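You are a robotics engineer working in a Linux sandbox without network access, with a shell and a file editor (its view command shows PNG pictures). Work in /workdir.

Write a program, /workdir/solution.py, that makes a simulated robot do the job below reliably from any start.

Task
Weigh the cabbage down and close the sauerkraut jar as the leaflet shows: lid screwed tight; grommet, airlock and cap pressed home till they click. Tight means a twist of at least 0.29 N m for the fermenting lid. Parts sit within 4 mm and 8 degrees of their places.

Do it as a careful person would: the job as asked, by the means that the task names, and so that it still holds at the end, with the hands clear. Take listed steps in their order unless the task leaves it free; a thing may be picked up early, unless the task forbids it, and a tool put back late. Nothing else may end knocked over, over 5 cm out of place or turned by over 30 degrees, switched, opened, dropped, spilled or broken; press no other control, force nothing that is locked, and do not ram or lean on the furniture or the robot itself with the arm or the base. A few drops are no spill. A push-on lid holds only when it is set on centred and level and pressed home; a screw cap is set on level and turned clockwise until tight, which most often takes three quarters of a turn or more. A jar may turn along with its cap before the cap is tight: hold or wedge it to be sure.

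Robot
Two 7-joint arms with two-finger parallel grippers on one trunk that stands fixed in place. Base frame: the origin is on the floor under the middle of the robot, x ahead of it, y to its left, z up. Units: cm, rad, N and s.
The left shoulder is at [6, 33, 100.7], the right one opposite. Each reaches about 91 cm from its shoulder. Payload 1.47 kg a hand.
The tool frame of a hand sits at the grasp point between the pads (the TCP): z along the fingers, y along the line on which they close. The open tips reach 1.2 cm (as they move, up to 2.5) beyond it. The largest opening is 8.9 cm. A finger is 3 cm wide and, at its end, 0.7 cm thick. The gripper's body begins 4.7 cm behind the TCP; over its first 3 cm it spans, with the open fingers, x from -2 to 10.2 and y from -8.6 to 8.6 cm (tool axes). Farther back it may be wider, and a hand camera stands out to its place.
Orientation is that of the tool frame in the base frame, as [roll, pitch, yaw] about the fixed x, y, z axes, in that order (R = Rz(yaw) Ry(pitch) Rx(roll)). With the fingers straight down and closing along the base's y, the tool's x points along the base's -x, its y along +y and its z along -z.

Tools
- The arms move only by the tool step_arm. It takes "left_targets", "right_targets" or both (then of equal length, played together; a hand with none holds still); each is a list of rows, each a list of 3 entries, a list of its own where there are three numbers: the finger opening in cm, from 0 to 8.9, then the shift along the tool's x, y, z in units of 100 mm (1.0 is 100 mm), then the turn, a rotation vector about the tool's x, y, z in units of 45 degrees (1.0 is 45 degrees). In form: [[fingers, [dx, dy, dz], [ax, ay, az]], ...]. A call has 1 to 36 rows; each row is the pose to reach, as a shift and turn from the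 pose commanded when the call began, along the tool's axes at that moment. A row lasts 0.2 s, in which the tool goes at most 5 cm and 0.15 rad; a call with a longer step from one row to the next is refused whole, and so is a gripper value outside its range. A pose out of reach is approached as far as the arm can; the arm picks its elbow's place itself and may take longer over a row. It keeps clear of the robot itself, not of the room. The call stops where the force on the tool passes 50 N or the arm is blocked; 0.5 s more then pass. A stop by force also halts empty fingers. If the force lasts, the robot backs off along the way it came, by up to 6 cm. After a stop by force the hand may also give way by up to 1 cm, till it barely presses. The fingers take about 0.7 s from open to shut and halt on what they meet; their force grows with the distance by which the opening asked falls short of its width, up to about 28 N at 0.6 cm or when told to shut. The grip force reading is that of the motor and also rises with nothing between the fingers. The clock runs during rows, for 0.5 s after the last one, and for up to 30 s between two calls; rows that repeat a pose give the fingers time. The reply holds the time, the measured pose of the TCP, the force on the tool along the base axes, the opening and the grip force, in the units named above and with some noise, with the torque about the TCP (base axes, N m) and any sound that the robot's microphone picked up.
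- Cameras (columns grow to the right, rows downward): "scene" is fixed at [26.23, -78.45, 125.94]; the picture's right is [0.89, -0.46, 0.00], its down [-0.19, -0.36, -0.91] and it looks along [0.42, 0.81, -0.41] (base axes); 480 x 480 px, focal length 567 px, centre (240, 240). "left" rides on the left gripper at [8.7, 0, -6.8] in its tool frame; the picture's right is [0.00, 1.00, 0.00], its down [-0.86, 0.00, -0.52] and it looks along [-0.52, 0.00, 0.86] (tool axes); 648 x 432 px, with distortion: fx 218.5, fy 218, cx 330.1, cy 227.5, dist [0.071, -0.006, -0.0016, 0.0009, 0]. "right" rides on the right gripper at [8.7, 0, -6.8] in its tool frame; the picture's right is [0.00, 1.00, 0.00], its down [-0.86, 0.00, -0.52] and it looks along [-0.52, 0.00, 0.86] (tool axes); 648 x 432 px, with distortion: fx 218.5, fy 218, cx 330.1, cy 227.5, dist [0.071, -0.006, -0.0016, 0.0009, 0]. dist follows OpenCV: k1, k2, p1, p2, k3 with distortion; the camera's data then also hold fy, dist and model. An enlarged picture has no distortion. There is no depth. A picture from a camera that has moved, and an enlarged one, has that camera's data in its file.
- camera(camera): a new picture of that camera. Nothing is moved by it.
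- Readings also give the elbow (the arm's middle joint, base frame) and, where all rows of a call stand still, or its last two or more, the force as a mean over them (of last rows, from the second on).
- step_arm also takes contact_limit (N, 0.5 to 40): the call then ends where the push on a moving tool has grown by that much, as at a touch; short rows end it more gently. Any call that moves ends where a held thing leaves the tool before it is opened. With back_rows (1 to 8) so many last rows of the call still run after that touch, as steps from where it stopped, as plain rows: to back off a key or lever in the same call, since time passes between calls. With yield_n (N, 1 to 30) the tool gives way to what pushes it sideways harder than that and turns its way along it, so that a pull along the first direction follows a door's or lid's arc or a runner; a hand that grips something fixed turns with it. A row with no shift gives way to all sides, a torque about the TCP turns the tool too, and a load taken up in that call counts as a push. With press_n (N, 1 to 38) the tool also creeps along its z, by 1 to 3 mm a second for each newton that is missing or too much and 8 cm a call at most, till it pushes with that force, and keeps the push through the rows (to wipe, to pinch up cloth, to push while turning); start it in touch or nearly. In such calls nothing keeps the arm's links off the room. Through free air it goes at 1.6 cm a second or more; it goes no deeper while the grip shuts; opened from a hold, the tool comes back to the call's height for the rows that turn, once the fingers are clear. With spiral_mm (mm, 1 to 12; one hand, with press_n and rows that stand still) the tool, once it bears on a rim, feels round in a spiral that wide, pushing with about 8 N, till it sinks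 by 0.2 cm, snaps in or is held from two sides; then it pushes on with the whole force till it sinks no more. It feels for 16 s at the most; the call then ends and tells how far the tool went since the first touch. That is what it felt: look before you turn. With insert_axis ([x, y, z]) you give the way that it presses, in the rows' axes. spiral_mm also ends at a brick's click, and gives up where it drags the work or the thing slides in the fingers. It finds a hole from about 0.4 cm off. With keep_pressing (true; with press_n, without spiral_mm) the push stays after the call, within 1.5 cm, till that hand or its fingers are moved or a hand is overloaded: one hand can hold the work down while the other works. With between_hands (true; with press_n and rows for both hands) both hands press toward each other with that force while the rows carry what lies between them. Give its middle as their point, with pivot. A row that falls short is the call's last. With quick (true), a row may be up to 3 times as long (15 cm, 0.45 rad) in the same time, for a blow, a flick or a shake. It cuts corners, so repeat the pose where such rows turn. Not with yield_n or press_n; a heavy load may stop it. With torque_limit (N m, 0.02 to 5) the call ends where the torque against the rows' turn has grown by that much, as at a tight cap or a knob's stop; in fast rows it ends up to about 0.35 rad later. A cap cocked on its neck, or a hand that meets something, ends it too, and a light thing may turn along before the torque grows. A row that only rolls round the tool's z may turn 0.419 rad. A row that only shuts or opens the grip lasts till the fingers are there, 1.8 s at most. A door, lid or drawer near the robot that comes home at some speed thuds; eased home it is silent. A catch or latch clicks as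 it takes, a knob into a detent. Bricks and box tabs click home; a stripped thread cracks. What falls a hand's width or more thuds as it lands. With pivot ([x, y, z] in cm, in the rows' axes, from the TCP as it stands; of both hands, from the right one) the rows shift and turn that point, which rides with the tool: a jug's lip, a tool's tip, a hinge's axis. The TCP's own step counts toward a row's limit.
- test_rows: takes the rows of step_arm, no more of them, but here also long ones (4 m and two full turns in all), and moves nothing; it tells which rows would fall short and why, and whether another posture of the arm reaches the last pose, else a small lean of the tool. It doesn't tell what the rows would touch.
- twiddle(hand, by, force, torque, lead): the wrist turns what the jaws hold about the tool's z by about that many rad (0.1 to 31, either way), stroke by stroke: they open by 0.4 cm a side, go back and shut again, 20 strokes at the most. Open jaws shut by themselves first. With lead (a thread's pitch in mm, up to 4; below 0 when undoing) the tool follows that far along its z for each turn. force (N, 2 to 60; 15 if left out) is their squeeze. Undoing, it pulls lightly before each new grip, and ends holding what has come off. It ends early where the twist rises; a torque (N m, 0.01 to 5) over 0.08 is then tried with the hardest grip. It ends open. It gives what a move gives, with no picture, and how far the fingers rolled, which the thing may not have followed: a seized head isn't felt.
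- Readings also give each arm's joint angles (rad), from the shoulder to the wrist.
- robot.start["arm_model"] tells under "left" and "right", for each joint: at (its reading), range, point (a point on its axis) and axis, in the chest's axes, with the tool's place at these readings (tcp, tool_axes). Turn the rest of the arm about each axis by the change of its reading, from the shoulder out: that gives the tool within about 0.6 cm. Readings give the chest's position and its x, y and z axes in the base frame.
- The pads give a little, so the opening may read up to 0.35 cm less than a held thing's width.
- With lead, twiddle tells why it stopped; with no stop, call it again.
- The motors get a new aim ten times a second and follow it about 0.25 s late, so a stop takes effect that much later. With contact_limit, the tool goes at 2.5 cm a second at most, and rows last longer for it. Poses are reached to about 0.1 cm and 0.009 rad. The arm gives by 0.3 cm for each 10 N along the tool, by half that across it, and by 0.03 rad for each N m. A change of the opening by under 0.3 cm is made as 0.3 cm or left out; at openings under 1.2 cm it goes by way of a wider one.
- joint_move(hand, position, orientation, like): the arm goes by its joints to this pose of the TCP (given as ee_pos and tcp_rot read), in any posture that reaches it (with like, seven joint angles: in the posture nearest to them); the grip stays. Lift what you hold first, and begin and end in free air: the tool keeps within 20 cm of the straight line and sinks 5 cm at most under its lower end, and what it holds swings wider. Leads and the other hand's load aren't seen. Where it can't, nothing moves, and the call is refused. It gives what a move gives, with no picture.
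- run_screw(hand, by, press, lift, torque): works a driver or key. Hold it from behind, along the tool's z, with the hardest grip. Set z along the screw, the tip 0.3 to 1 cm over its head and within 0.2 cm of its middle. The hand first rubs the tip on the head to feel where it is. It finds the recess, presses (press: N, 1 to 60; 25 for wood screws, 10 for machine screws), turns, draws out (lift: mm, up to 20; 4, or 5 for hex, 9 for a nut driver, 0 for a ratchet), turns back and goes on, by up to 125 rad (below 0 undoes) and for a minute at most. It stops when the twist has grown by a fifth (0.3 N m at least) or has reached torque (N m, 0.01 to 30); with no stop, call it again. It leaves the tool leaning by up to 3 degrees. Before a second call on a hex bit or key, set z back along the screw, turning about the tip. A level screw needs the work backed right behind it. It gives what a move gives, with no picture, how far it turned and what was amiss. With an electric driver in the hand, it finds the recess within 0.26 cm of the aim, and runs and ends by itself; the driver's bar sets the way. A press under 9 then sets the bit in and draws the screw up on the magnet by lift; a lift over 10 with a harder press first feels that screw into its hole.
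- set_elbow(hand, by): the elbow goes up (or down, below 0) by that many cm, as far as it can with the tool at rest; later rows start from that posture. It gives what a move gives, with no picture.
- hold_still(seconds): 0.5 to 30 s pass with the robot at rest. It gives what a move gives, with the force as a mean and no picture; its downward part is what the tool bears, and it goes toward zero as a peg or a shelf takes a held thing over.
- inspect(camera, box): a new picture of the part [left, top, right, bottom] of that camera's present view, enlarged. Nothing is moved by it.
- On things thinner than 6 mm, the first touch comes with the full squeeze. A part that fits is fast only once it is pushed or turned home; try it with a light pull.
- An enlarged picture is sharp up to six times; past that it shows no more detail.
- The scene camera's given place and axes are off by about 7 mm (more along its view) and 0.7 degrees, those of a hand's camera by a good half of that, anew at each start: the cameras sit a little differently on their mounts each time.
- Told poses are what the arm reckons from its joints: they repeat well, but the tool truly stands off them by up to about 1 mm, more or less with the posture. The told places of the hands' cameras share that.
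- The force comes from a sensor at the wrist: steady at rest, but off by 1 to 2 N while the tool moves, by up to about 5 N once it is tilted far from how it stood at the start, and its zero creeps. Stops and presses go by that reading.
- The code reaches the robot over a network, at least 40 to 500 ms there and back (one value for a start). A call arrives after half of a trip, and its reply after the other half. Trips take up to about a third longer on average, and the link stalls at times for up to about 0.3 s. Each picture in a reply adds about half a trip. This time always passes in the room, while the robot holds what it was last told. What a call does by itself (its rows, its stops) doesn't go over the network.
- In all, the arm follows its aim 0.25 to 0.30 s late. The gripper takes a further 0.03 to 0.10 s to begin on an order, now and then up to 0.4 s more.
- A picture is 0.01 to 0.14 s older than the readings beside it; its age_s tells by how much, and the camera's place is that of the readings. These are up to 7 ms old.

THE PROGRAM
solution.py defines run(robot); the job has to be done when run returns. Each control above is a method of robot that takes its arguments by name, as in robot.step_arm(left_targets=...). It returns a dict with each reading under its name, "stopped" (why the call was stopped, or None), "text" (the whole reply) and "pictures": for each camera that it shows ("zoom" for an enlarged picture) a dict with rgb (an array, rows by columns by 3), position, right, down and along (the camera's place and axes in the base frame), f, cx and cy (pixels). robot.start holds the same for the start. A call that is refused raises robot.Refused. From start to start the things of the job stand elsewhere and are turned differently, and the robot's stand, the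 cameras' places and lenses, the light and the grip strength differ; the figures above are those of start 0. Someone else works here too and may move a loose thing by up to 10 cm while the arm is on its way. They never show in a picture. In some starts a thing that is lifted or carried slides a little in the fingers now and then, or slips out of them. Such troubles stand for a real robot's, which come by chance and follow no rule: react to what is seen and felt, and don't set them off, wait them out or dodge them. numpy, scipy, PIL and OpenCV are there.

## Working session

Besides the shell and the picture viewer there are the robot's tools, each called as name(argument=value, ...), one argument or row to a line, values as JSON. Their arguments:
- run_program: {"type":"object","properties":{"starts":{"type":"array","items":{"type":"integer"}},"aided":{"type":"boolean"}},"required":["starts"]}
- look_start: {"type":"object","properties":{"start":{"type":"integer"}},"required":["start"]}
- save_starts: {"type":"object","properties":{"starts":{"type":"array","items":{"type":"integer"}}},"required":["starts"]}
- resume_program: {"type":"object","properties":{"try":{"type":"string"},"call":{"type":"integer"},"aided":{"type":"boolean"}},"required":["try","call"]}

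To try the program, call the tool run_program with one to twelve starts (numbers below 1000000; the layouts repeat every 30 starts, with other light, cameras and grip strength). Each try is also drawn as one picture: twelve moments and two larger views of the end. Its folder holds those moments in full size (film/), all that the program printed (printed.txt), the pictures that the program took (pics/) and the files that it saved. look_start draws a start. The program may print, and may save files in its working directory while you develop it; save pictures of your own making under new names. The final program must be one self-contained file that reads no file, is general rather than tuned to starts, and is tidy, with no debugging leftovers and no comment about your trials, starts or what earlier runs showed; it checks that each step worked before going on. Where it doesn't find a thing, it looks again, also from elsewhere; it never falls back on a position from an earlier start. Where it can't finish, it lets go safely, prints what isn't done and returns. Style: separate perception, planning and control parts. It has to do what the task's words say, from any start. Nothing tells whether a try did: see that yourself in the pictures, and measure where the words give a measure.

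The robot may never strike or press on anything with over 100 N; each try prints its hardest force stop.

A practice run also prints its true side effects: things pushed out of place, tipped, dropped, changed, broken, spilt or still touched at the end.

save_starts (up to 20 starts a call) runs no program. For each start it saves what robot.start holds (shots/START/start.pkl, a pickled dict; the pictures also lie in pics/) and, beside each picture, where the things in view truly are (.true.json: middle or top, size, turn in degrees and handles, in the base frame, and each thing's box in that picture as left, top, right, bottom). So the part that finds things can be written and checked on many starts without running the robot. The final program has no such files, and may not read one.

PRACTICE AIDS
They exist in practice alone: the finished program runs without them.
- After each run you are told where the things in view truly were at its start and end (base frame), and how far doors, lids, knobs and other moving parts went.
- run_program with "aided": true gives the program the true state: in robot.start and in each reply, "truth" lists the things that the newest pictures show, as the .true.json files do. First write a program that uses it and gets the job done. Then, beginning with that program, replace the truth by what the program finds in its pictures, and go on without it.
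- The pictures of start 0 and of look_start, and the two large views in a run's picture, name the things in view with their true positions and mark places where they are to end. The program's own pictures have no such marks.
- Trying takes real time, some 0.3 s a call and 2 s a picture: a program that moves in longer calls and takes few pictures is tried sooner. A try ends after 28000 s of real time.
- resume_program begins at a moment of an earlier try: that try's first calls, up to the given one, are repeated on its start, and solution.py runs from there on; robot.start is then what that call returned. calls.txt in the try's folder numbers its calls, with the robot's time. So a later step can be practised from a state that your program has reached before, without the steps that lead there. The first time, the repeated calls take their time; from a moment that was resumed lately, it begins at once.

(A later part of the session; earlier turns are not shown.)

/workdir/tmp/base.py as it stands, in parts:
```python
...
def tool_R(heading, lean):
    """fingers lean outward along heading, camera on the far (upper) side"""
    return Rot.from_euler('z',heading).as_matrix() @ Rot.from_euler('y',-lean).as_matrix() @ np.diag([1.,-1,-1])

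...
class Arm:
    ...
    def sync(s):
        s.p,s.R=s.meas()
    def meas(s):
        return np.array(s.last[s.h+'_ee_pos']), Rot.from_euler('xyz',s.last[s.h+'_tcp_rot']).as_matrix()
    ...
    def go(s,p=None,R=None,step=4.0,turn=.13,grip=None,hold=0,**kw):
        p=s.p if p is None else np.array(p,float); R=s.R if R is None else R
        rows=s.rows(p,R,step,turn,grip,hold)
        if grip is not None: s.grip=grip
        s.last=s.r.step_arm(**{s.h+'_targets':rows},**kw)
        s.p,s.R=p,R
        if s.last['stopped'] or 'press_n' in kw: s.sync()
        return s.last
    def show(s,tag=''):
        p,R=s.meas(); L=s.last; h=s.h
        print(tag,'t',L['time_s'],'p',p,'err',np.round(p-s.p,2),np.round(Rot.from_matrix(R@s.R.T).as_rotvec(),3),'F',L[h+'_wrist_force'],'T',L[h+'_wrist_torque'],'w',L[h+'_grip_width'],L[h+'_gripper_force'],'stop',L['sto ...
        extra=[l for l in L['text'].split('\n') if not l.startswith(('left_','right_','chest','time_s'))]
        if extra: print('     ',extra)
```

View /workdir/tmp/a.png

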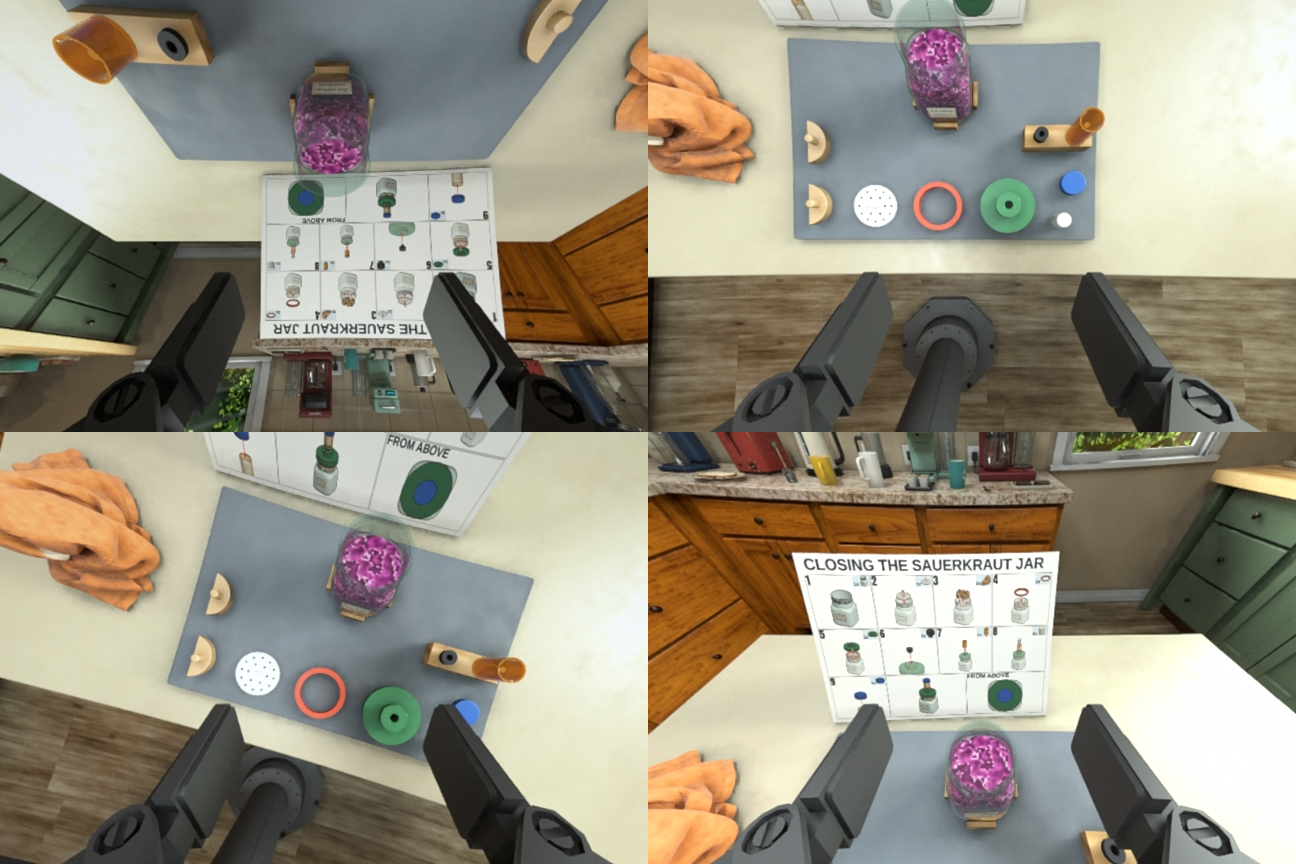

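View /workdir/tmp/b.png

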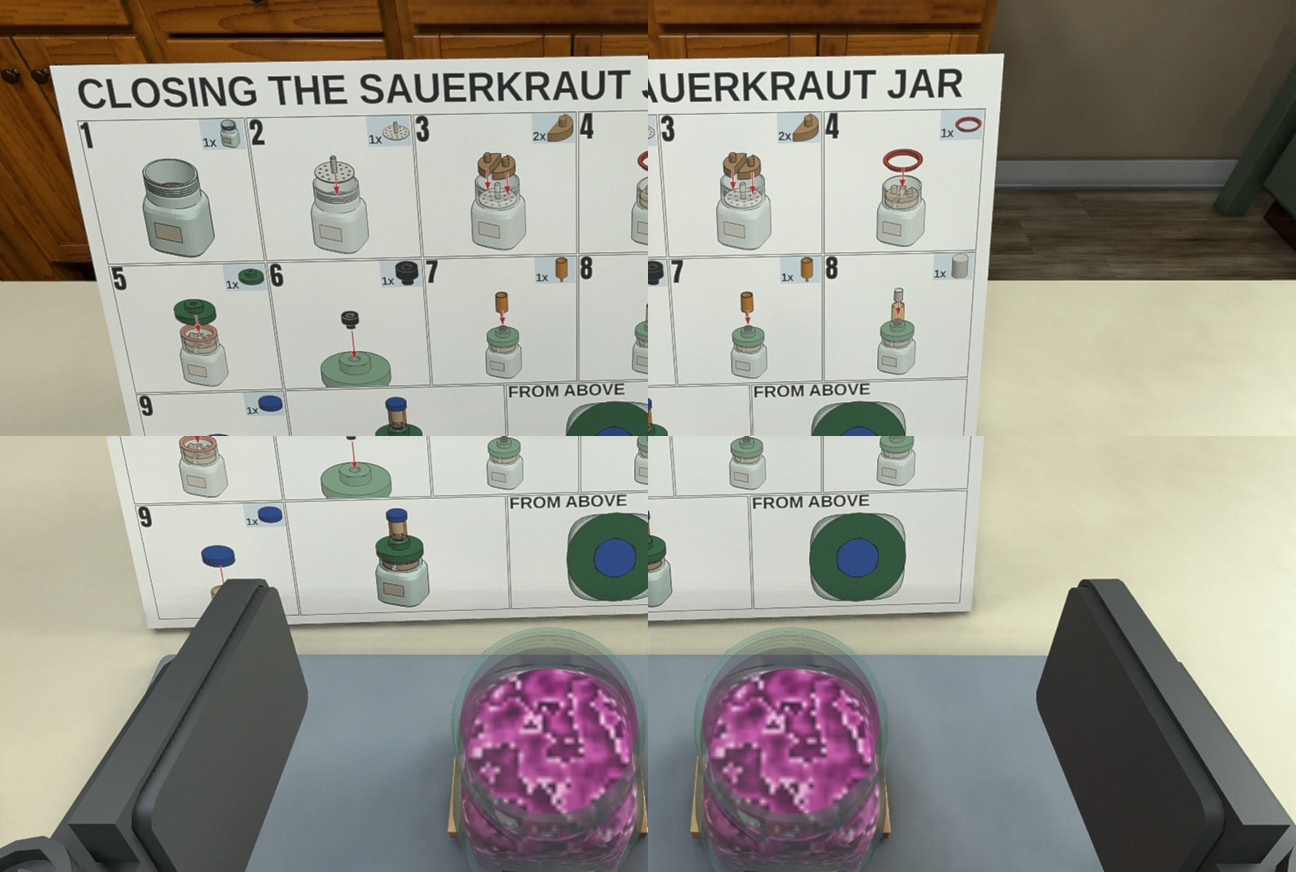

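```bash
cd /workdir; cat >> tmp/base.py <<'EOF'

def proj(pic,P):
    d=np.atleast_2d(P)-pic['position']
    x=d@pic['right']/(d@pic['along']); y=d@pic['down']/(d@pic['along'])
    if 'dist' in pic:
        k1,k2,p1,p2,k3=pic['dist']; r2=x*x+y*y; f=1+k1*r2+k2*r2*r2+k3*r2**3
        x,y=x*f+2*p1*x*y+p2*(r2+2*x*x), y*f+p1*(r2+2*y*y)+2*p2*x*y
    return np.c_[pic['f']*x+pic['cx'], pic.get('fy',pic['f'])*y+pic['cy']]
def handcam(A):
    p,R=A.meas()
    return dict(position=p+R@[8.62,0,-6.82],right=R@[0,1,0],down=R@[-.8563,0,-.5165],along=R@[-.5165,0,.8563],f=218.5,fy=218.,cx=330.1,cy=227.5,dist=[0.071,-0.006,-0.0016,0.0009,0])
def zoom_at(A,P,rad):
    c=handcam(A); u=proj(c,np.array(P,float))[0]
    r=rad*218.5/((np.array(P)-c['position'])@c['along'])
    box=[int(max(0,u[0]-r*1.5)),int(max(0,u[1]-r)),int(min(648,u[0]+r*1.5)),int(min(432,u[1]+r))]
    return A.r.inspect(camera=A.h,box=box)
D=np.radians
def ready(robot):
    A=Arm(robot,'right')
    A.last=robot.joint_move(hand='right',position=[55,-15,105],orientation=list(Rot.from_matrix(tool_R(0,D(31))).as_euler('xyz')));A.sync();A.show('jm')
    return A
EOF
cat tmp/base.py > solution.py; cat >> solution.py <<'EOF'

def run(robot):
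    A=ready(robot)
    A.go([75,-9,105],tool_R(D(0),D(75))); A.show('b')
    for b in [[258,140,366,212],[312,140,420,212],[180,185,288,257],[290,185,398,257],[180,230,288,302]]:
        robot.inspect(camera='right',box=b)
    A.go([70,-9,95],tool_R(D(15),D(31))); A.show('b')
    A.go([77.5,-10,92],tool_R(D(15),D(31))); A.show('above jar')
    robot.camera(camera='right')
    zoom_at(A,[81.5,-9,87.6],5.5)
    for nm,P,r in [('disc',[62.5,3.5,76],4.5),('w',[62.5,12.4,76.5],4.5),('ring',[62.5,-7.6,75.8],5),('lid',[62.5,-19.8,77],5.5),('bell',[60,-29,78],2.5),('cap',[66.5,-31.2,76],3),('grom',[74,-25,78],2.5),('cup',[74,-30.8,82],2.5)]:
        h=np.arctan2(P[1]+33,P[0]-6)
        A.go(A.p*[1,1,0]+[0,0,max(A.p[2],90)])
        A.go([P[0]-4*np.cos(h),P[1]-4*np.sin(h),90],tool_R(h,D(31)))
        A.go([P[0]-4*np.cos(h),P[1]-4*np.sin(h),86 if nm in('grom','cup','cap') else 83]); A.show(nm)
        zoom_at(A,P,r)
    A.go(A.p*[1,1,0]+[0,0,100])
    for P,r in [([62.5,3.5,76.5],4.5),([62.5,12.4,76.5],4.5),([62.5,-7.6,75.5],5),([62.5,-19.8,76.5],5.5),([81.5,-9,85],6),([74,-28,79],6)]:
        sc=robot.start['pictures']['scene']; u=proj(sc,np.array(P))[0]; k=r*sc['f']/((P-sc['position'])@sc['along'])
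        robot.inspect(camera='scene',box=[int(u[0]-k),int(u[1]-k),int(u[0]+k),int(u[1]+k)])
EOF
cat > tmp/sheet.py <<'EOF'
import sys,cv2,numpy as np,glob
# sheet.py out cols width files...
out,cols,w=sys.argv[1],int(sys.argv[2]),int(sys.argv[3]); fs=sys.argv[4:]
ims=[]
for f in fs:
    i=cv2.imread(f); i=cv2.resize(i,(w,int(i.shape[0]*w/i.shape[1])),interpolation=cv2.INTER_AREA)
    cv2.putText(i,f.split('/')[-1][:-4],(3,14),0,.5,(0,255,255),1); ims.append(i)
rows=[]
for k in range(0,len(ims),cols):
    r=ims[k:k+cols]; h=max(i.shape[0] for i in r)
    r=[np.pad(i,((0,h-i.shape[0]),(0,0),(0,0))) for i in r]+[np.zeros((h,w,3),np.uint8)]*(cols-len(r))
    rows.append(np.hstack(r))
cv2.imwrite(out,np.vstack(rows))
EOF
```

```text
(no output)
```

run_program(
  starts=[11],
  aided=true,
)

```text
start 11: the program ran to its end; ended at 53 s after 50 calls; force stops 0; side effects: none; picture: runs/006_start11/film.png
truly, at the start (base frame, cm): press disc middle [62.5, 3.5, 76.7], turned -90.0 degrees; half weight middle [62.5, 12.4, 76.5], turned -90.0 degrees; half weight middle [73.0, 12.4, 76.5], turned -90.0 degrees; sealing ring middle [62.5, -7.6, 75.4], turned -90.0 degrees; float bell middle [60.0, -29.0, 76.5], turned -90.0 degrees; fermenting lid middle [62.5, -19.8, 76.6], turned -90.0 degrees; rubber grommet middle [74.0, -25.0, 77.4], turned -90.0 degrees; airlock cup middle [74.0, -30.8, 78.9], turned -90.0 degrees; dust cap middle [66.5, -31.2, 75.6], turned -90.0 degrees; slate slab middle [73.5, -9.0, 75.7], turned -90.0 degrees; sauerkraut jar middle [81.5, -9.0, 81.3], turned -90.0 degrees
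truly, at the end (base frame, cm): press disc middle [62.5, 3.5, 76.7], turned -90.0 degrees; half weight middle [62.5, 12.4, 76.5], turned -90.0 degrees; half weight middle [73.0, 12.4, 76.5], turned -90.0 degrees; sealing ring middle [62.5, -7.6, 75.4], turned -90.0 degrees; float bell middle [60.0, -29.0, 76.5], turned -90.0 degrees; fermenting lid middle [62.5, -19.8, 76.6], turned -90.0 degrees; rubber grommet middle [74.0, -25.0, 77.4], turned -90.0 degrees; airlock cup middle [74.0, -30.8, 78.9], turned -90.0 degrees; dust cap middle [66.5, -31.2, 75.6], turned -90.0 degrees; sauerkraut jar middle [81.5, -9.0, 81.3], turned -90.0 degrees; slate slab middle [73.5, -9.0, 75.7], turned -90.0 degrees; airlock leaflet middle [103.2, -15.3, 87.3], turned -92.0 degrees
1 p [77.43 -9.97 91.96] err [-0.07  0.03 -0.04] [ 0.001  0.002 -0.003] F [0.1, -0.1, 0.0] T [0.0, 0.0, 0.0] w 8.87 0.1 stop None q [-2.609, -0.7, 2.859, 1.426, 0.267, 0.506, -0.093] pics []
      ["right joints allow a turn about the tool's z of: [3.491, -2.967]"]
disc t 17.6 p [59.15  1.28 83.04] err [ 0.01 -0.05  0.04] [-0.    -0.002 -0.003] F [0.2, 0.2, 0.2] T [-0.04, 0.04, -0.01] w 8.87 0.1 stop None q [-2.182, -0.529, 2.806, 2.0, 0.766, 0.133, -0.593] pics []
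      ["right joints allow a turn about the tool's z of: [4.014, -2.967]"]
w t 23.0 p [59.42  8.01 83.1 ] err [ 0.04 -1.88  0.1 ] [ 0.001 -0.002 -0.023] F [-0.2, 0.2, 0.5] T [-0.04, 0.0, -0.03] w 8.87 0.1 stop None q [-2.316, -0.597, 2.988, 1.866, 0.356, 0.15, -0.271] pics []
      ["right joints allow a turn about the tool's z of: [0.873, -2.967]"]
ring t 27.8 p [ 58.31 -11.06  82.96] err [-0.54 -1.82 -0.04] [-0.004 -0.004 -0.022] F [0.0, -0.2, 0.0] T [0.03, -0.01, 0.02] w 8.87 0.2 stop None q [-2.405, -0.358, 2.911, 2.251, 0.833, 0.007, -0.693] pics []
      ["right joints allow a turn about the tool's z of: [4.014, -2.793]"]
lid t 31.9 p [ 57.82 -22.52  83.01] err [-0.78 -1.81  0.01] [-0.001 -0.    -0.021] F [0.2, -0.2, 0.0] T [0.03, 0.05, 0.02] w 8.87 0.1 stop None q [-2.534, -0.278, 2.885, 2.349, 1.096, -0.023, -0.93] pics []
      ["right joints allow a turn about the tool's z of: [4.189, -2.618]"]
bell t 36.7 p [ 55.01 -31.06  83.09] err [-1.   -1.76  0.09] [ 0.     0.002 -0.024] F [-0.1, 0.2, 0.2] T [-0.03, 0.0, -0.01] w 8.87 0.0 stop None q [-1.11, 0.34, 0.984, 2.41, -1.538, 0.138, 1.22] pics []
      ["right joints allow a turn about the tool's z of: [1.745, -4.189]"]
cap t 40.7 p [ 61.47 -33.29  86.04] err [-1.03 -1.97  0.04] [-0.001  0.002 -0.025] F [0.0, 0.0, 0.0] T [0.01, 0.0, 0.0] w 8.87 0.0 stop None q [-0.993, 0.398, 0.908, 2.25, -1.141, 0.218, 0.86] pics []
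      ["right joints allow a turn about the tool's z of: [4.014, -4.014]"]
grom t 45.3 p [ 69.11 -27.58  86.08] err [-0.92 -2.11  0.08] [ 0.002 -0.005 -0.025] F [-0.1, -0.1, 0.1] T [0.04, -0.01, 0.0] w 8.87 0.0 stop None q [-0.733, 0.627, 0.843, 1.95, -1.138, 0.374, 0.792] pics []
      ["right joints allow a turn about the tool's z of: [3.84, -3.84]"]
cup t 48.8 p [ 68.94 -33.    86.08] err [-1.06 -2.07  0.08] [-0.001  0.    -0.019] F [0.1, 0.0, -0.5] T [0.02, -0.01, -0.01] w 8.87 0.1 stop None q [-0.81, 0.606, 0.826, 1.967, -1.11, 0.36, 0.771] pics []
      ["right joints allow a turn about the tool's z of: [3.84, -3.84]"]
```

```bash
cd /workdir; cut -c1-260 runs/006_start11/printed.txt | head -12; P=runs/006_start11/pics; F=($(ls $P/*zoom.png)); python3 tmp/sheet.py tmp/a.png 2 648 ${F[@]:0:5} $(ls $P/*right.png | tail -1);  python3 tmp/sheet.py tmp/b.png 3 648 ${F[@]:5:9}; python3 tmp/sheet.py tmp/c.png 3 480 ${F[@]:14:6}
```

```text
jm t 4.7 p [ 55.04 -15.04 104.99] err [0. 0. 0.] [0. 0. 0.] F [0.0, -0.2, 0.1] T [0.03, 0.01, 0.01] w 8.87 0.1 stop None q [-2.211, 0.216, 2.655, 2.189, -0.501, 0.7, 0.742] pics []
b t 6.8 p [ 74.98  -8.97 105.  ] err [-0.02  0.03  0.  ] [0.001 0.005 0.   ] F [-0.2, -0.1, 0.1] T [0.01, 0.0, 0.01] w 8.87 0.1 stop None q [-2.267, -0.473, 2.51, 1.635, -2.072, 0.232, 2.431] pics []
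      ["right joints allow a turn about the tool's z of: [0.698, -6.283]"]
b t 10.6 p [70.01 -9.01 95.03] err [ 0.01 -0.01  0.03] [ 0.003  0.001 -0.002] F [0.2, -0.8, 0.4] T [0.08, 0.05, 0.05] w 8.87 0.1 stop None q [-2.705, -0.415, 3.063, 1.761, -0.059, 0.429, 0.162] pics []
      ["right joints allow a turn about the tool's z of: [3.491, -3.142]"]
above jar t 12.1 p [77.43 -9.97 91.96] err [-0.07  0.03 -0.04] [ 0.001  0.002 -0.003] F [0.1, -0.1, 0.0] T [0.0, 0.0, 0.0] w 8.87 0.1 stop None q [-2.609, -0.7, 2.859, 1.426, 0.267, 0.506, -0.093] pics []
      ["right joints allow a turn about the tool's z of: [3.491, -2.967]"]
disc t 17.6 p [59.15  1.28 83.04] err [ 0.01 -0.05  0.04] [-0.    -0.002 -0.003] F [0.2, 0.2, 0.2] T [-0.04, 0.04, -0.01] w 8.87 0.1 stop None q [-2.182, -0.529, 2.806, 2.0, 0.766, 0.133, -0.593] pics []
      ["right joints allow a turn about the tool's z of: [4.014, -2.967]"]
w t 23.0 p [59.42  8.01 83.1 ] err [ 0.04 -1.88  0.1 ] [ 0.001 -0.002 -0.023] F [-0.2, 0.2, 0.5] T [-0.04, 0.0, -0.03] w 8.87 0.1 stop None q [-2.316, -0.597, 2.988, 1.866, 0.356, 0.15, -0.271] pics []
      ["right joints allow a turn about the tool's z of: [0.873, -2.967]"]
ring t 27.8 p [ 58.31 -11.06  82.96] err [-0.54 -1.82 -0.04] [-0.004 -0.004 -0.022] F [0.0, -0.2, 0.0] T [0.03, -0.01, 0.02] w 8.87 0.2 stop None q [-2.405, -0.358, 2.911, 2.251, 0.833, 0.007, -0.693] pics []
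```

View /workdir/tmp/a.png

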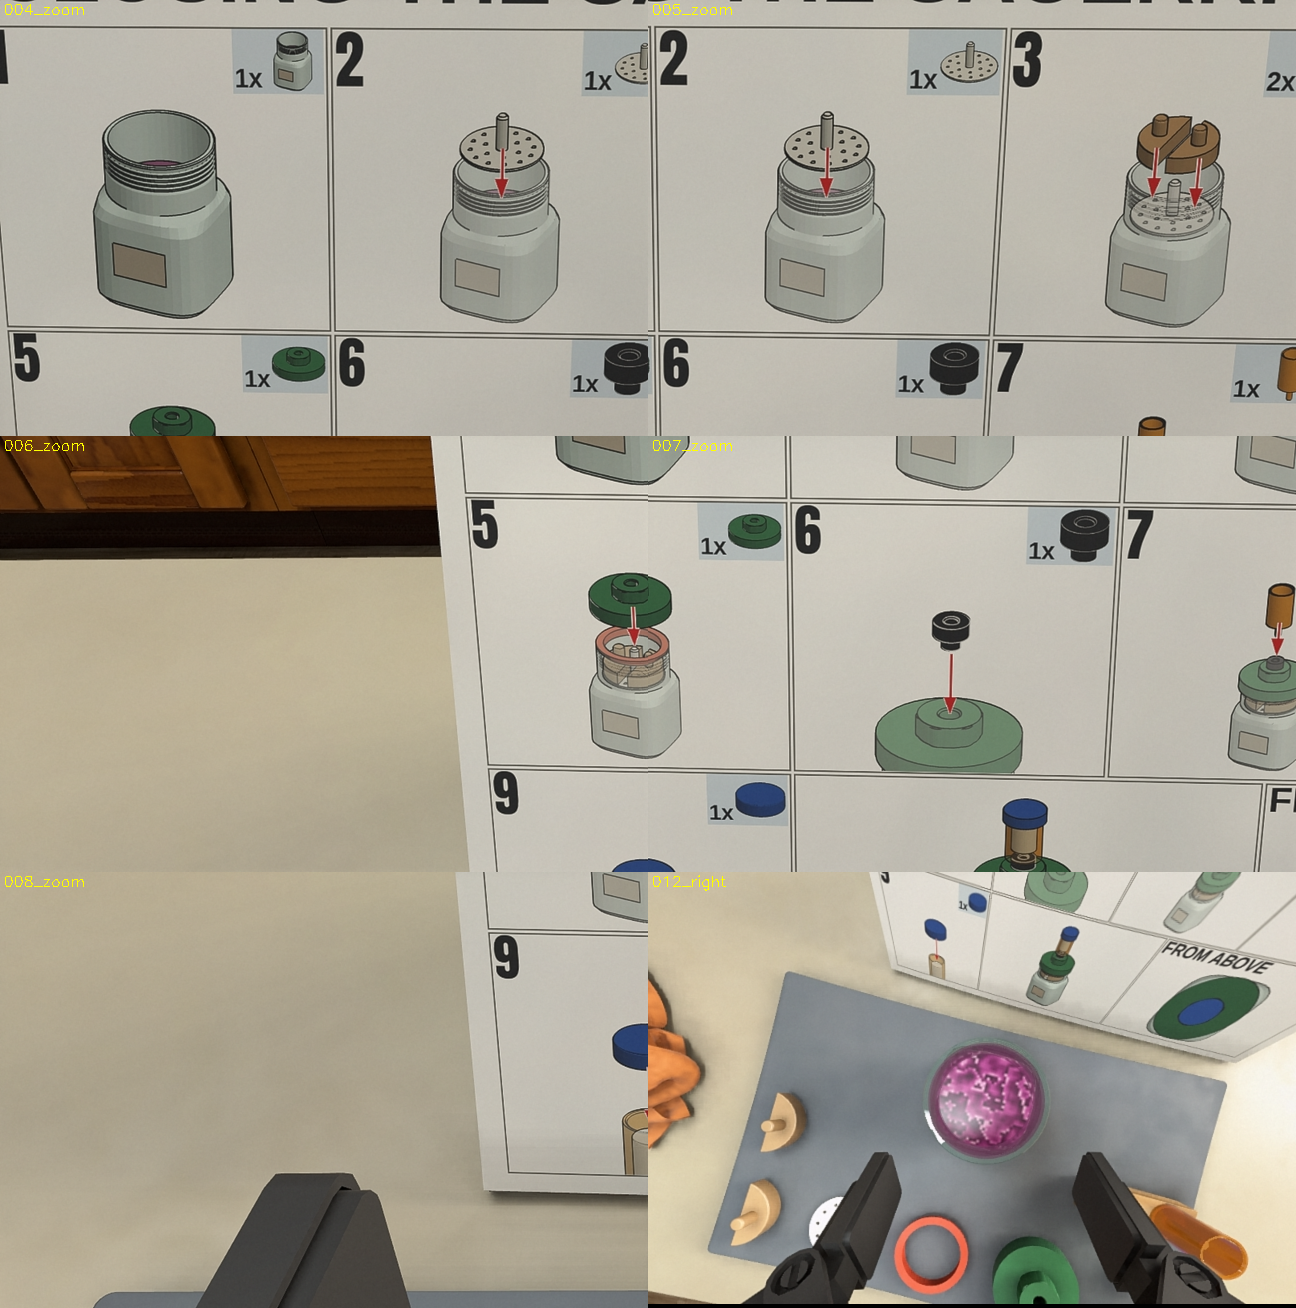

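View /workdir/tmp/b.png

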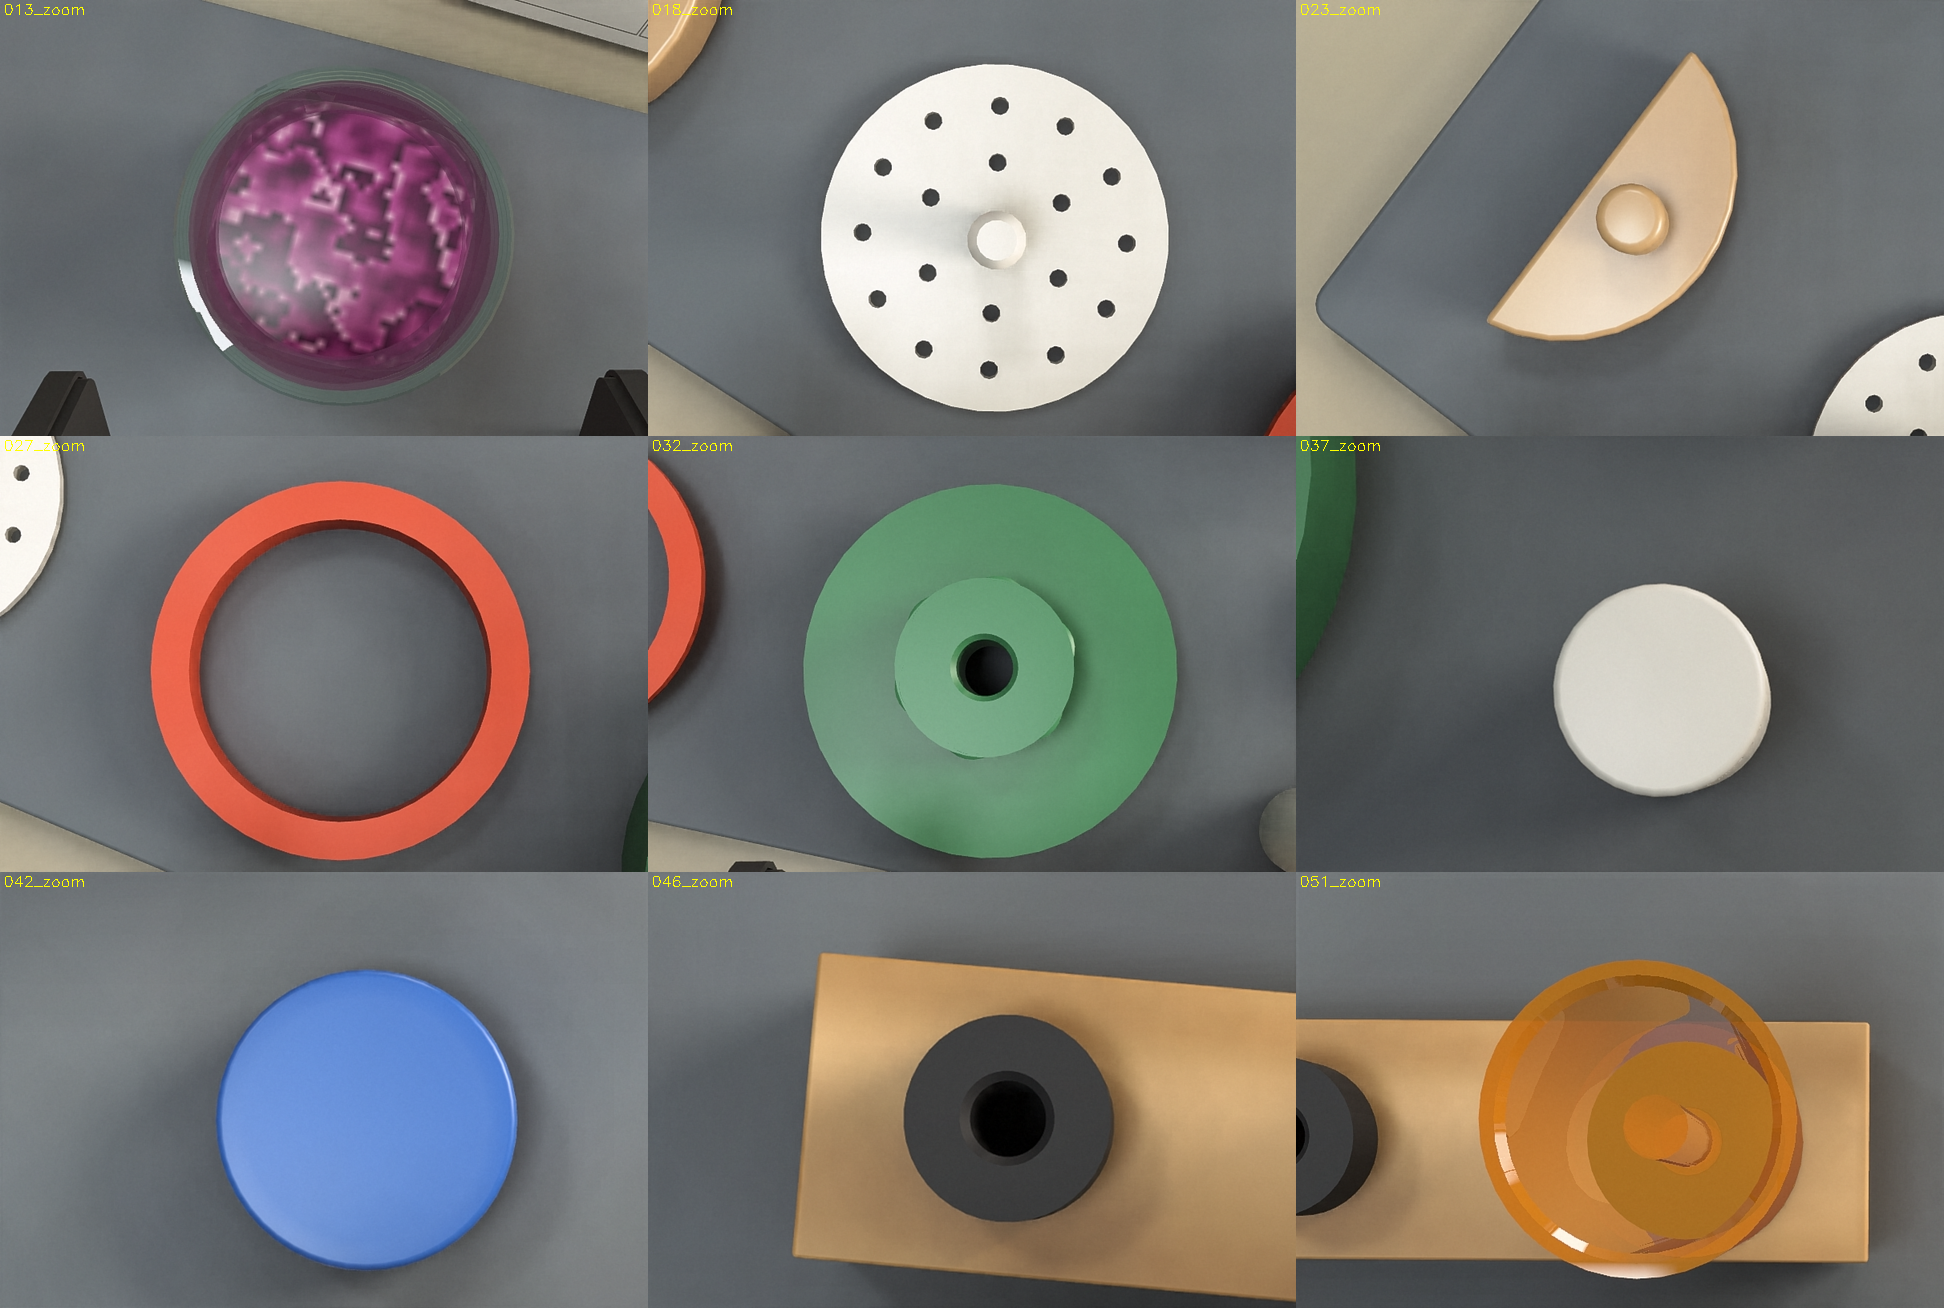

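View /workdir/tmp/c.png

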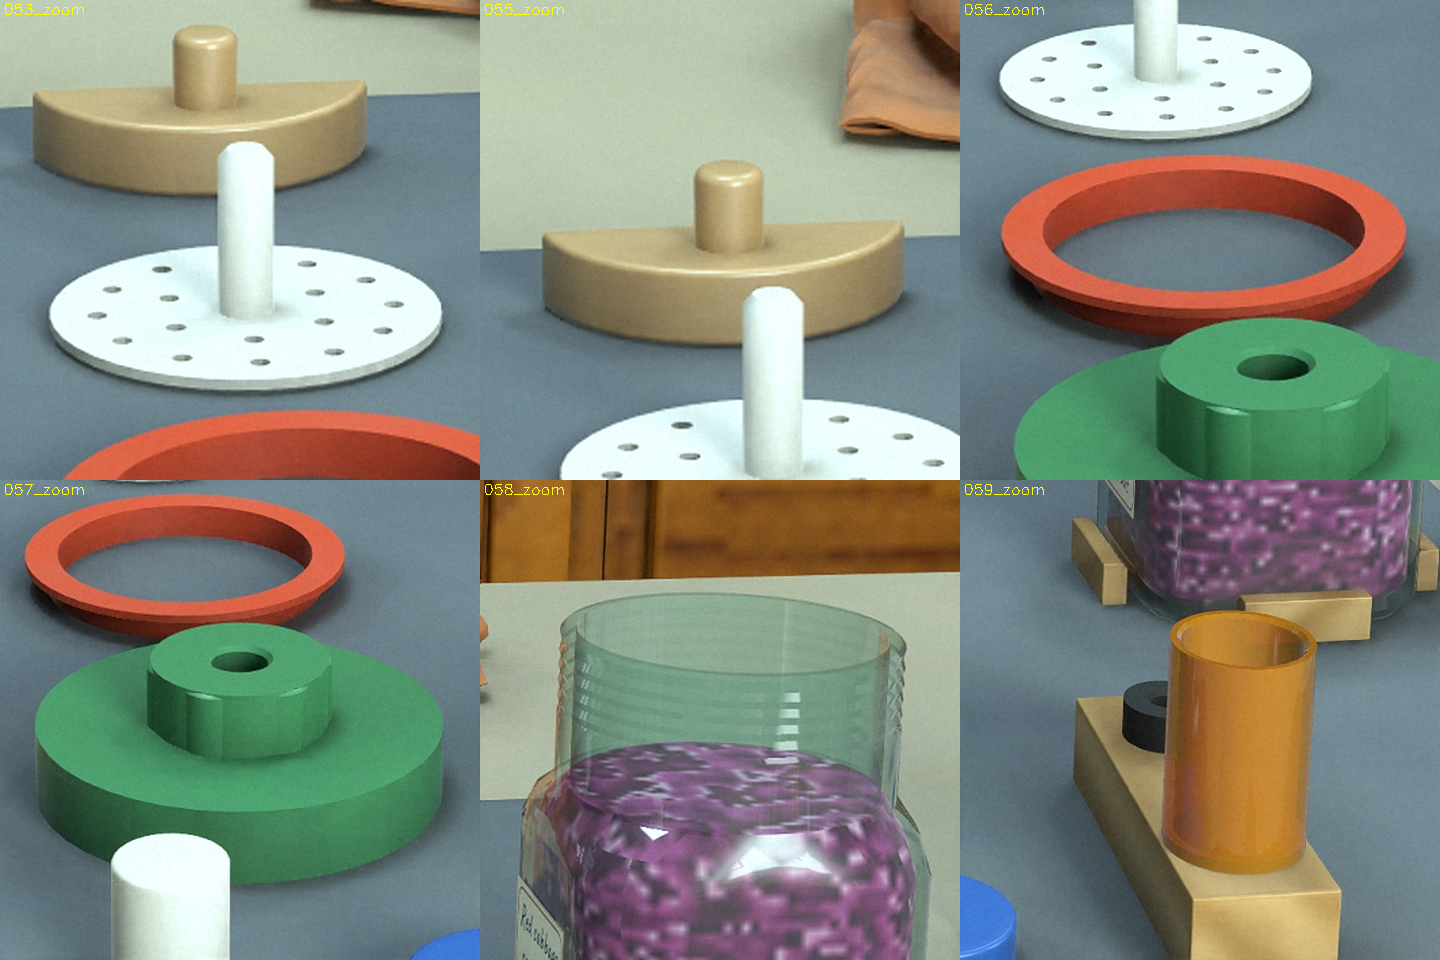

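```bash
cd /workdir
sed -i 's/        s.p,s.R=p,R$/        s.p,s.R=p,R; s.want=(p,R)/; s/        if s.last\[.stopped.\] or .press_n. in kw: s.sync()/        if s.last["stopped"] or "press_n" in kw or np.linalg.norm(s.meas()[0]-p)>.3: s.sync()/' tmp/base.py
python3 - <<'EOF'
s=open('/workdir/tmp/base.py').read()
s=s[:s.index('def ready')]+'''def eul(R): return [float(v) for v in Rot.from_matrix(R).as_euler('xyz')]
def ready(robot):
    L=Arm(robot,'left'); L.go([35,48,110]); 
    A=Arm(robot,'right')
    A.last=robot.joint_move(hand='right',position=[62,-15,100],orientation=eul(tool_R(D(15),D(31))),like=[0.3,0.2,0,1.7,0,0.6,0]);A.sync();A.show('jm')
    return A,L
'''
s=s.replace("extra=[l for l in L['text'].split('\\n') if not l.startswith(('left_','right_','chest','time_s'))]","extra=[l for l in L['text'].split('\\n') if not l.startswith(('left_','right_','chest','time_s','right joints allow','left joints allow'))]")
s=s.replace(", 'pics',list(L.get('pictures',{})))",")")
open('/workdir/tmp/base.py','w').write(s)
EOF
cat tmp/base.py > solution.py; cat >> solution.py <<'EOF'

def run(robot):
    A,L=ready(robot)
    for lean in [0,31,45]:
        A.go([70.5,-14,88],tool_R(D(15),D(lean))); A.show('over')
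        for g in [0,1.3,2.3,4.1,6.5]:
            A.go([70.5,-14,78.8],grip=g,hold=3)
            A.go([70.5,-14,75.5],step=.12,contact_limit=2); A.show(f'lean {lean} g {g}')
            A.go([70.5,-14,79])
        A.go([70.5,-14,88])
    A.go([60,-5,100],tool_R(0,0),grip=1.3); A.show('pose')
    # left camera looks at the right fingers
    R=tool_R(D(-90),D(90+31))
    L.last=robot.joint_move(hand='left',position=[60,14,92],orientation=eul(R)); L.sync(); L.show('L')
    robot.camera(camera='left')
    zoom_at(L,[60,-5,102],6)
    zoom_at(L,[60,-5,110],16)
    A.go(R=tool_R(D(90),0)); A.show('pose')
    zoom_at(L,[60,-5,102],6)
    zoom_at(L,[60,-5,110],16)
    A.go(grip=5,hold=3)
    zoom_at(L,[60,-5,102],6)
EOF
```

```text
(no output)
```

run_program(
  starts=[11],
  aided=true,
)

```text
start 11: the program crashed; ended at 12 s after 5 calls; force stops 0; side effects: w kraut jar is still touched; picture: runs/007_start11/film.png
truly, at the start (base frame, cm): press disc middle [62.5, 3.5, 76.7], turned -90.0 degrees; half weight middle [62.5, 12.4, 76.5], turned -90.0 degrees; half weight middle [73.0, 12.4, 76.5], turned -90.0 degrees; sealing ring middle [62.5, -7.6, 75.4], turned -90.0 degrees; float bell middle [60.0, -29.0, 76.5], turned -90.0 degrees; fermenting lid middle [62.5, -19.8, 76.6], turned -90.0 degrees; rubber grommet middle [74.0, -25.0, 77.4], turned -90.0 degrees; airlock cup middle [74.0, -30.8, 78.9], turned -90.0 degrees; dust cap middle [66.5, -31.2, 75.6], turned -90.0 degrees; slate slab middle [73.5, -9.0, 75.7], turned -90.0 degrees; sauerkraut jar middle [81.5, -9.0, 81.3], turned -90.0 degrees
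truly, at the end (base frame, cm): press disc middle [62.5, 3.5, 76.7], turned -90.0 degrees; half weight middle [62.5, 12.4, 76.5], turned -90.0 degrees; half weight middle [73.0, 12.4, 76.5], turned -90.0 degrees; sealing ring middle [62.5, -7.6, 75.4], turned -90.0 degrees; float bell middle [60.0, -29.0, 76.5], turned -90.0 degrees; fermenting lid middle [62.5, -19.8, 76.6], turned -90.0 degrees; rubber grommet middle [74.0, -25.0, 77.4], turned -90.0 degrees; airlock cup middle [74.0, -30.8, 78.9], turned -90.0 degrees; dust cap middle [66.5, -31.2, 75.6], turned -90.0 degrees; slate slab middle [73.5, -9.0, 75.7], turned -90.0 degrees; sauerkraut jar middle [81.5, -9.1, 81.3], turned -90.0 degrees; airlock leaflet middle [103.2, -15.3, 87.3], turned -92.0 degrees
jm t 7.8 p [ 61.99 -15.03  99.99] err [0. 0. 0.] [0. 0. 0.] F [-0.2, 0.2, 0.1] T [-0.03, -0.01, -0.02] w 8.87 0.0 stop None q [0.248, 0.052, 0.066, 2.103, -0.068, 0.449, 0.106]
over t 9.7 p [ 70.48 -13.98  87.93] err [-0.02  0.02 -0.07] [-0.003  0.003  0.   ] F [0.3, 0.1, -0.2] T [-0.01, 0.04, 0.0] w 8.87 0.0 stop None q [0.276, 0.812, 0.017, 1.108, -0.016, 1.225, 0.031]
Traceback (most recent call last):
  File "solution.py", line 91, in run
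    A.go([70.5,-14,75.5],step=.12,contact_limit=2); A.show(f'lean {lean} g {g}')
    ~~~~^^^^^^^^^^^^^^^^^^^^^^^^^^^^^^^^^^^^^^^^^^
  File "solution.py", line 52, in go
    s.last=s.r.step_arm(**{s.h+'_targets':rows},**kw)
           ~~~~~~~~~~~~^^^^^^^^^^^^^^^^^^^^^^^^^^^^^^
Refused: the rows must be a list of 1 to 36 entries
```

```bash
cd /workdir; cat tmp/base.py > solution.py; cat >> solution.py <<'EOF'

def run(robot):
    A,L=ready(robot)
    X,Y=62,-48
    A.go([X,Y,96],tool_R(D(-15),D(20)))
    for lean in [0,31,45]:
        A.go([X,Y,88],tool_R(D(-15),D(lean))); A.show('over')
        for g in [0,1.3,2.3,4.1,6.5]:
            A.go([X,Y,77.6],grip=g,hold=3)
            A.go([X,Y,75],step=.1,contact_limit=2); A.show(f'lean {lean} g {g}')
            A.go([X,Y,78])
        A.go([X,Y,88])
    A.go([X,Y,100])
    A.go([60,-5,100],tool_R(0,0),grip=1.3); A.show('pose')
    # left camera looks at the right fingers
    R=tool_R(D(-90),D(90+31))
    L.last=robot.joint_move(hand='left',position=[60,16,95],orientation=eul(R)); L.sync(); L.show('L')
    robot.camera(camera='left')
    zoom_at(L,[60,-5,102],6)
    zoom_at(L,[60,-5,110],16)
    A.go(R=tool_R(D(-90),0)); A.show('pose')
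    zoom_at(L,[60,-5,102],6)
    zoom_at(L,[60,-5,110],16)
    A.go(grip=5,hold=3)
    zoom_at(L,[60,-5,102],6)
EOF
```

```text
(no output)
```

run_program(
  starts=[11],
  aided=true,
)

```text
start 11: the program crashed; ended at 108 s after 57 calls; force stops 0; side effects: none; picture: runs/008_start11/film.png
truly, at the start (base frame, cm): press disc middle [62.5, 3.5, 76.7], turned -90.0 degrees; half weight middle [62.5, 12.4, 76.5], turned -90.0 degrees; half weight middle [73.0, 12.4, 76.5], turned -90.0 degrees; sealing ring middle [62.5, -7.6, 75.4], turned -90.0 degrees; float bell middle [60.0, -29.0, 76.5], turned -90.0 degrees; fermenting lid middle [62.5, -19.8, 76.6], turned -90.0 degrees; rubber grommet middle [74.0, -25.0, 77.4], turned -90.0 degrees; airlock cup middle [74.0, -30.8, 78.9], turned -90.0 degrees; dust cap middle [66.5, -31.2, 75.6], turned -90.0 degrees; slate slab middle [73.5, -9.0, 75.7], turned -90.0 degrees; sauerkraut jar middle [81.5, -9.0, 81.3], turned -90.0 degrees
truly, at the end (base frame, cm): press disc middle [62.5, 3.5, 76.7], turned -90.0 degrees; half weight middle [62.5, 12.4, 76.5], turned -90.0 degrees; half weight middle [73.0, 12.4, 76.5], turned -90.0 degrees; sealing ring middle [62.5, -7.6, 75.4], turned -90.0 degrees; float bell middle [60.0, -29.0, 76.5], turned -90.0 degrees; fermenting lid middle [62.5, -19.8, 76.6], turned -90.0 degrees; rubber grommet middle [74.0, -25.0, 77.4], turned -90.0 degrees; airlock cup middle [74.0, -30.8, 78.9], turned -90.0 degrees; dust cap middle [66.5, -31.2, 75.6], turned -90.0 degrees; slate slab middle [73.5, -9.0, 75.7], turned -90.0 degrees; sauerkraut jar middle [81.5, -9.0, 81.3], turned -90.0 degrees
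line, as far along as the tool got"]
lean 45 g 2.3 t 89.1 p [ 62.03 -48.03  76.89] err [0. 0. 0.] [0. 0. 0.] F [0.3, -0.2, 0.5] T [0.02, 0.08, 0.0] w 2.28 0.1 stop stopped in row 9 (right hand): the force on the tool changed by as much as was asked; the commanded pose now lies on the row's line, as far along as the tool got q [-0.454, 0.644, 0.246, 2.328, 0.19, -0.613, -0.257]
      ["stopped in row 9 (right hand): the force on the tool changed by as much as was asked; the commanded pose now lies on the row's line, as far along as the tool got"]
lean 45 g 4.1 t 94.8 p [ 62.04 -47.92  76.82] err [0. 0. 0.] [0. 0. 0.] F [0.5, -0.2, 0.2] T [0.02, 0.06, 0.0] w 4.08 0.2 stop stopped in row 11 (right hand): the force on the tool changed by as much as was asked; the commanded pose now lies on the row's line, as far along as the tool got q [-0.449, 0.646, 0.243, 2.328, 0.19, -0.616, -0.253]
      ["stopped in row 11 (right hand): the force on the tool changed by as much as was asked; the commanded pose now lies on the row's line, as far along as the tool got"]
lean 45 g 6.5 t 100.7 p [ 61.9  -48.04  76.53] err [0. 0. 0.] [0. 0. 0.] F [0.3, -0.5, 0.6] T [0.06, 0.04, 0.02] w 6.48 0.0 stop stopped in row 13 (right hand): the force on the tool changed by as much as was asked; the commanded pose now lies on the row's line, as far along as the tool got q [-0.452, 0.653, 0.241, 2.328, 0.18, -0.621, -0.25]
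      ["stopped in row 13 (right hand): the force on the tool changed by as much as was asked; the commanded pose now lies on the row's line, as far along as the tool got"]
pose t 107.6 p [ 60.05  -5.04 100.02] err [ 0.05 -0.04  0.02] [-0.002  0.002 -0.003] F [-0.2, -0.4, 0.1] T [0.06, -0.02, 0.0] w 1.24 0.0 stop None q [0.333, 0.489, 0.202, 1.297, -0.098, 1.368, 0.536]
Traceback (most recent call last):
  File "solution.py", line 100, in run
    L.last=robot.joint_move(hand='left',position=[60,16,95],orientation=eul(R)); L.sync(); L.show('L')
           ~~~~~~~~~~~~~~~~^^^^^^^^^^^^^^^^^^^^^^^^^^^^^^^^^^^^^^^^^^^^^^^^^^^^
Refused: it found no way there; nothing moved
```

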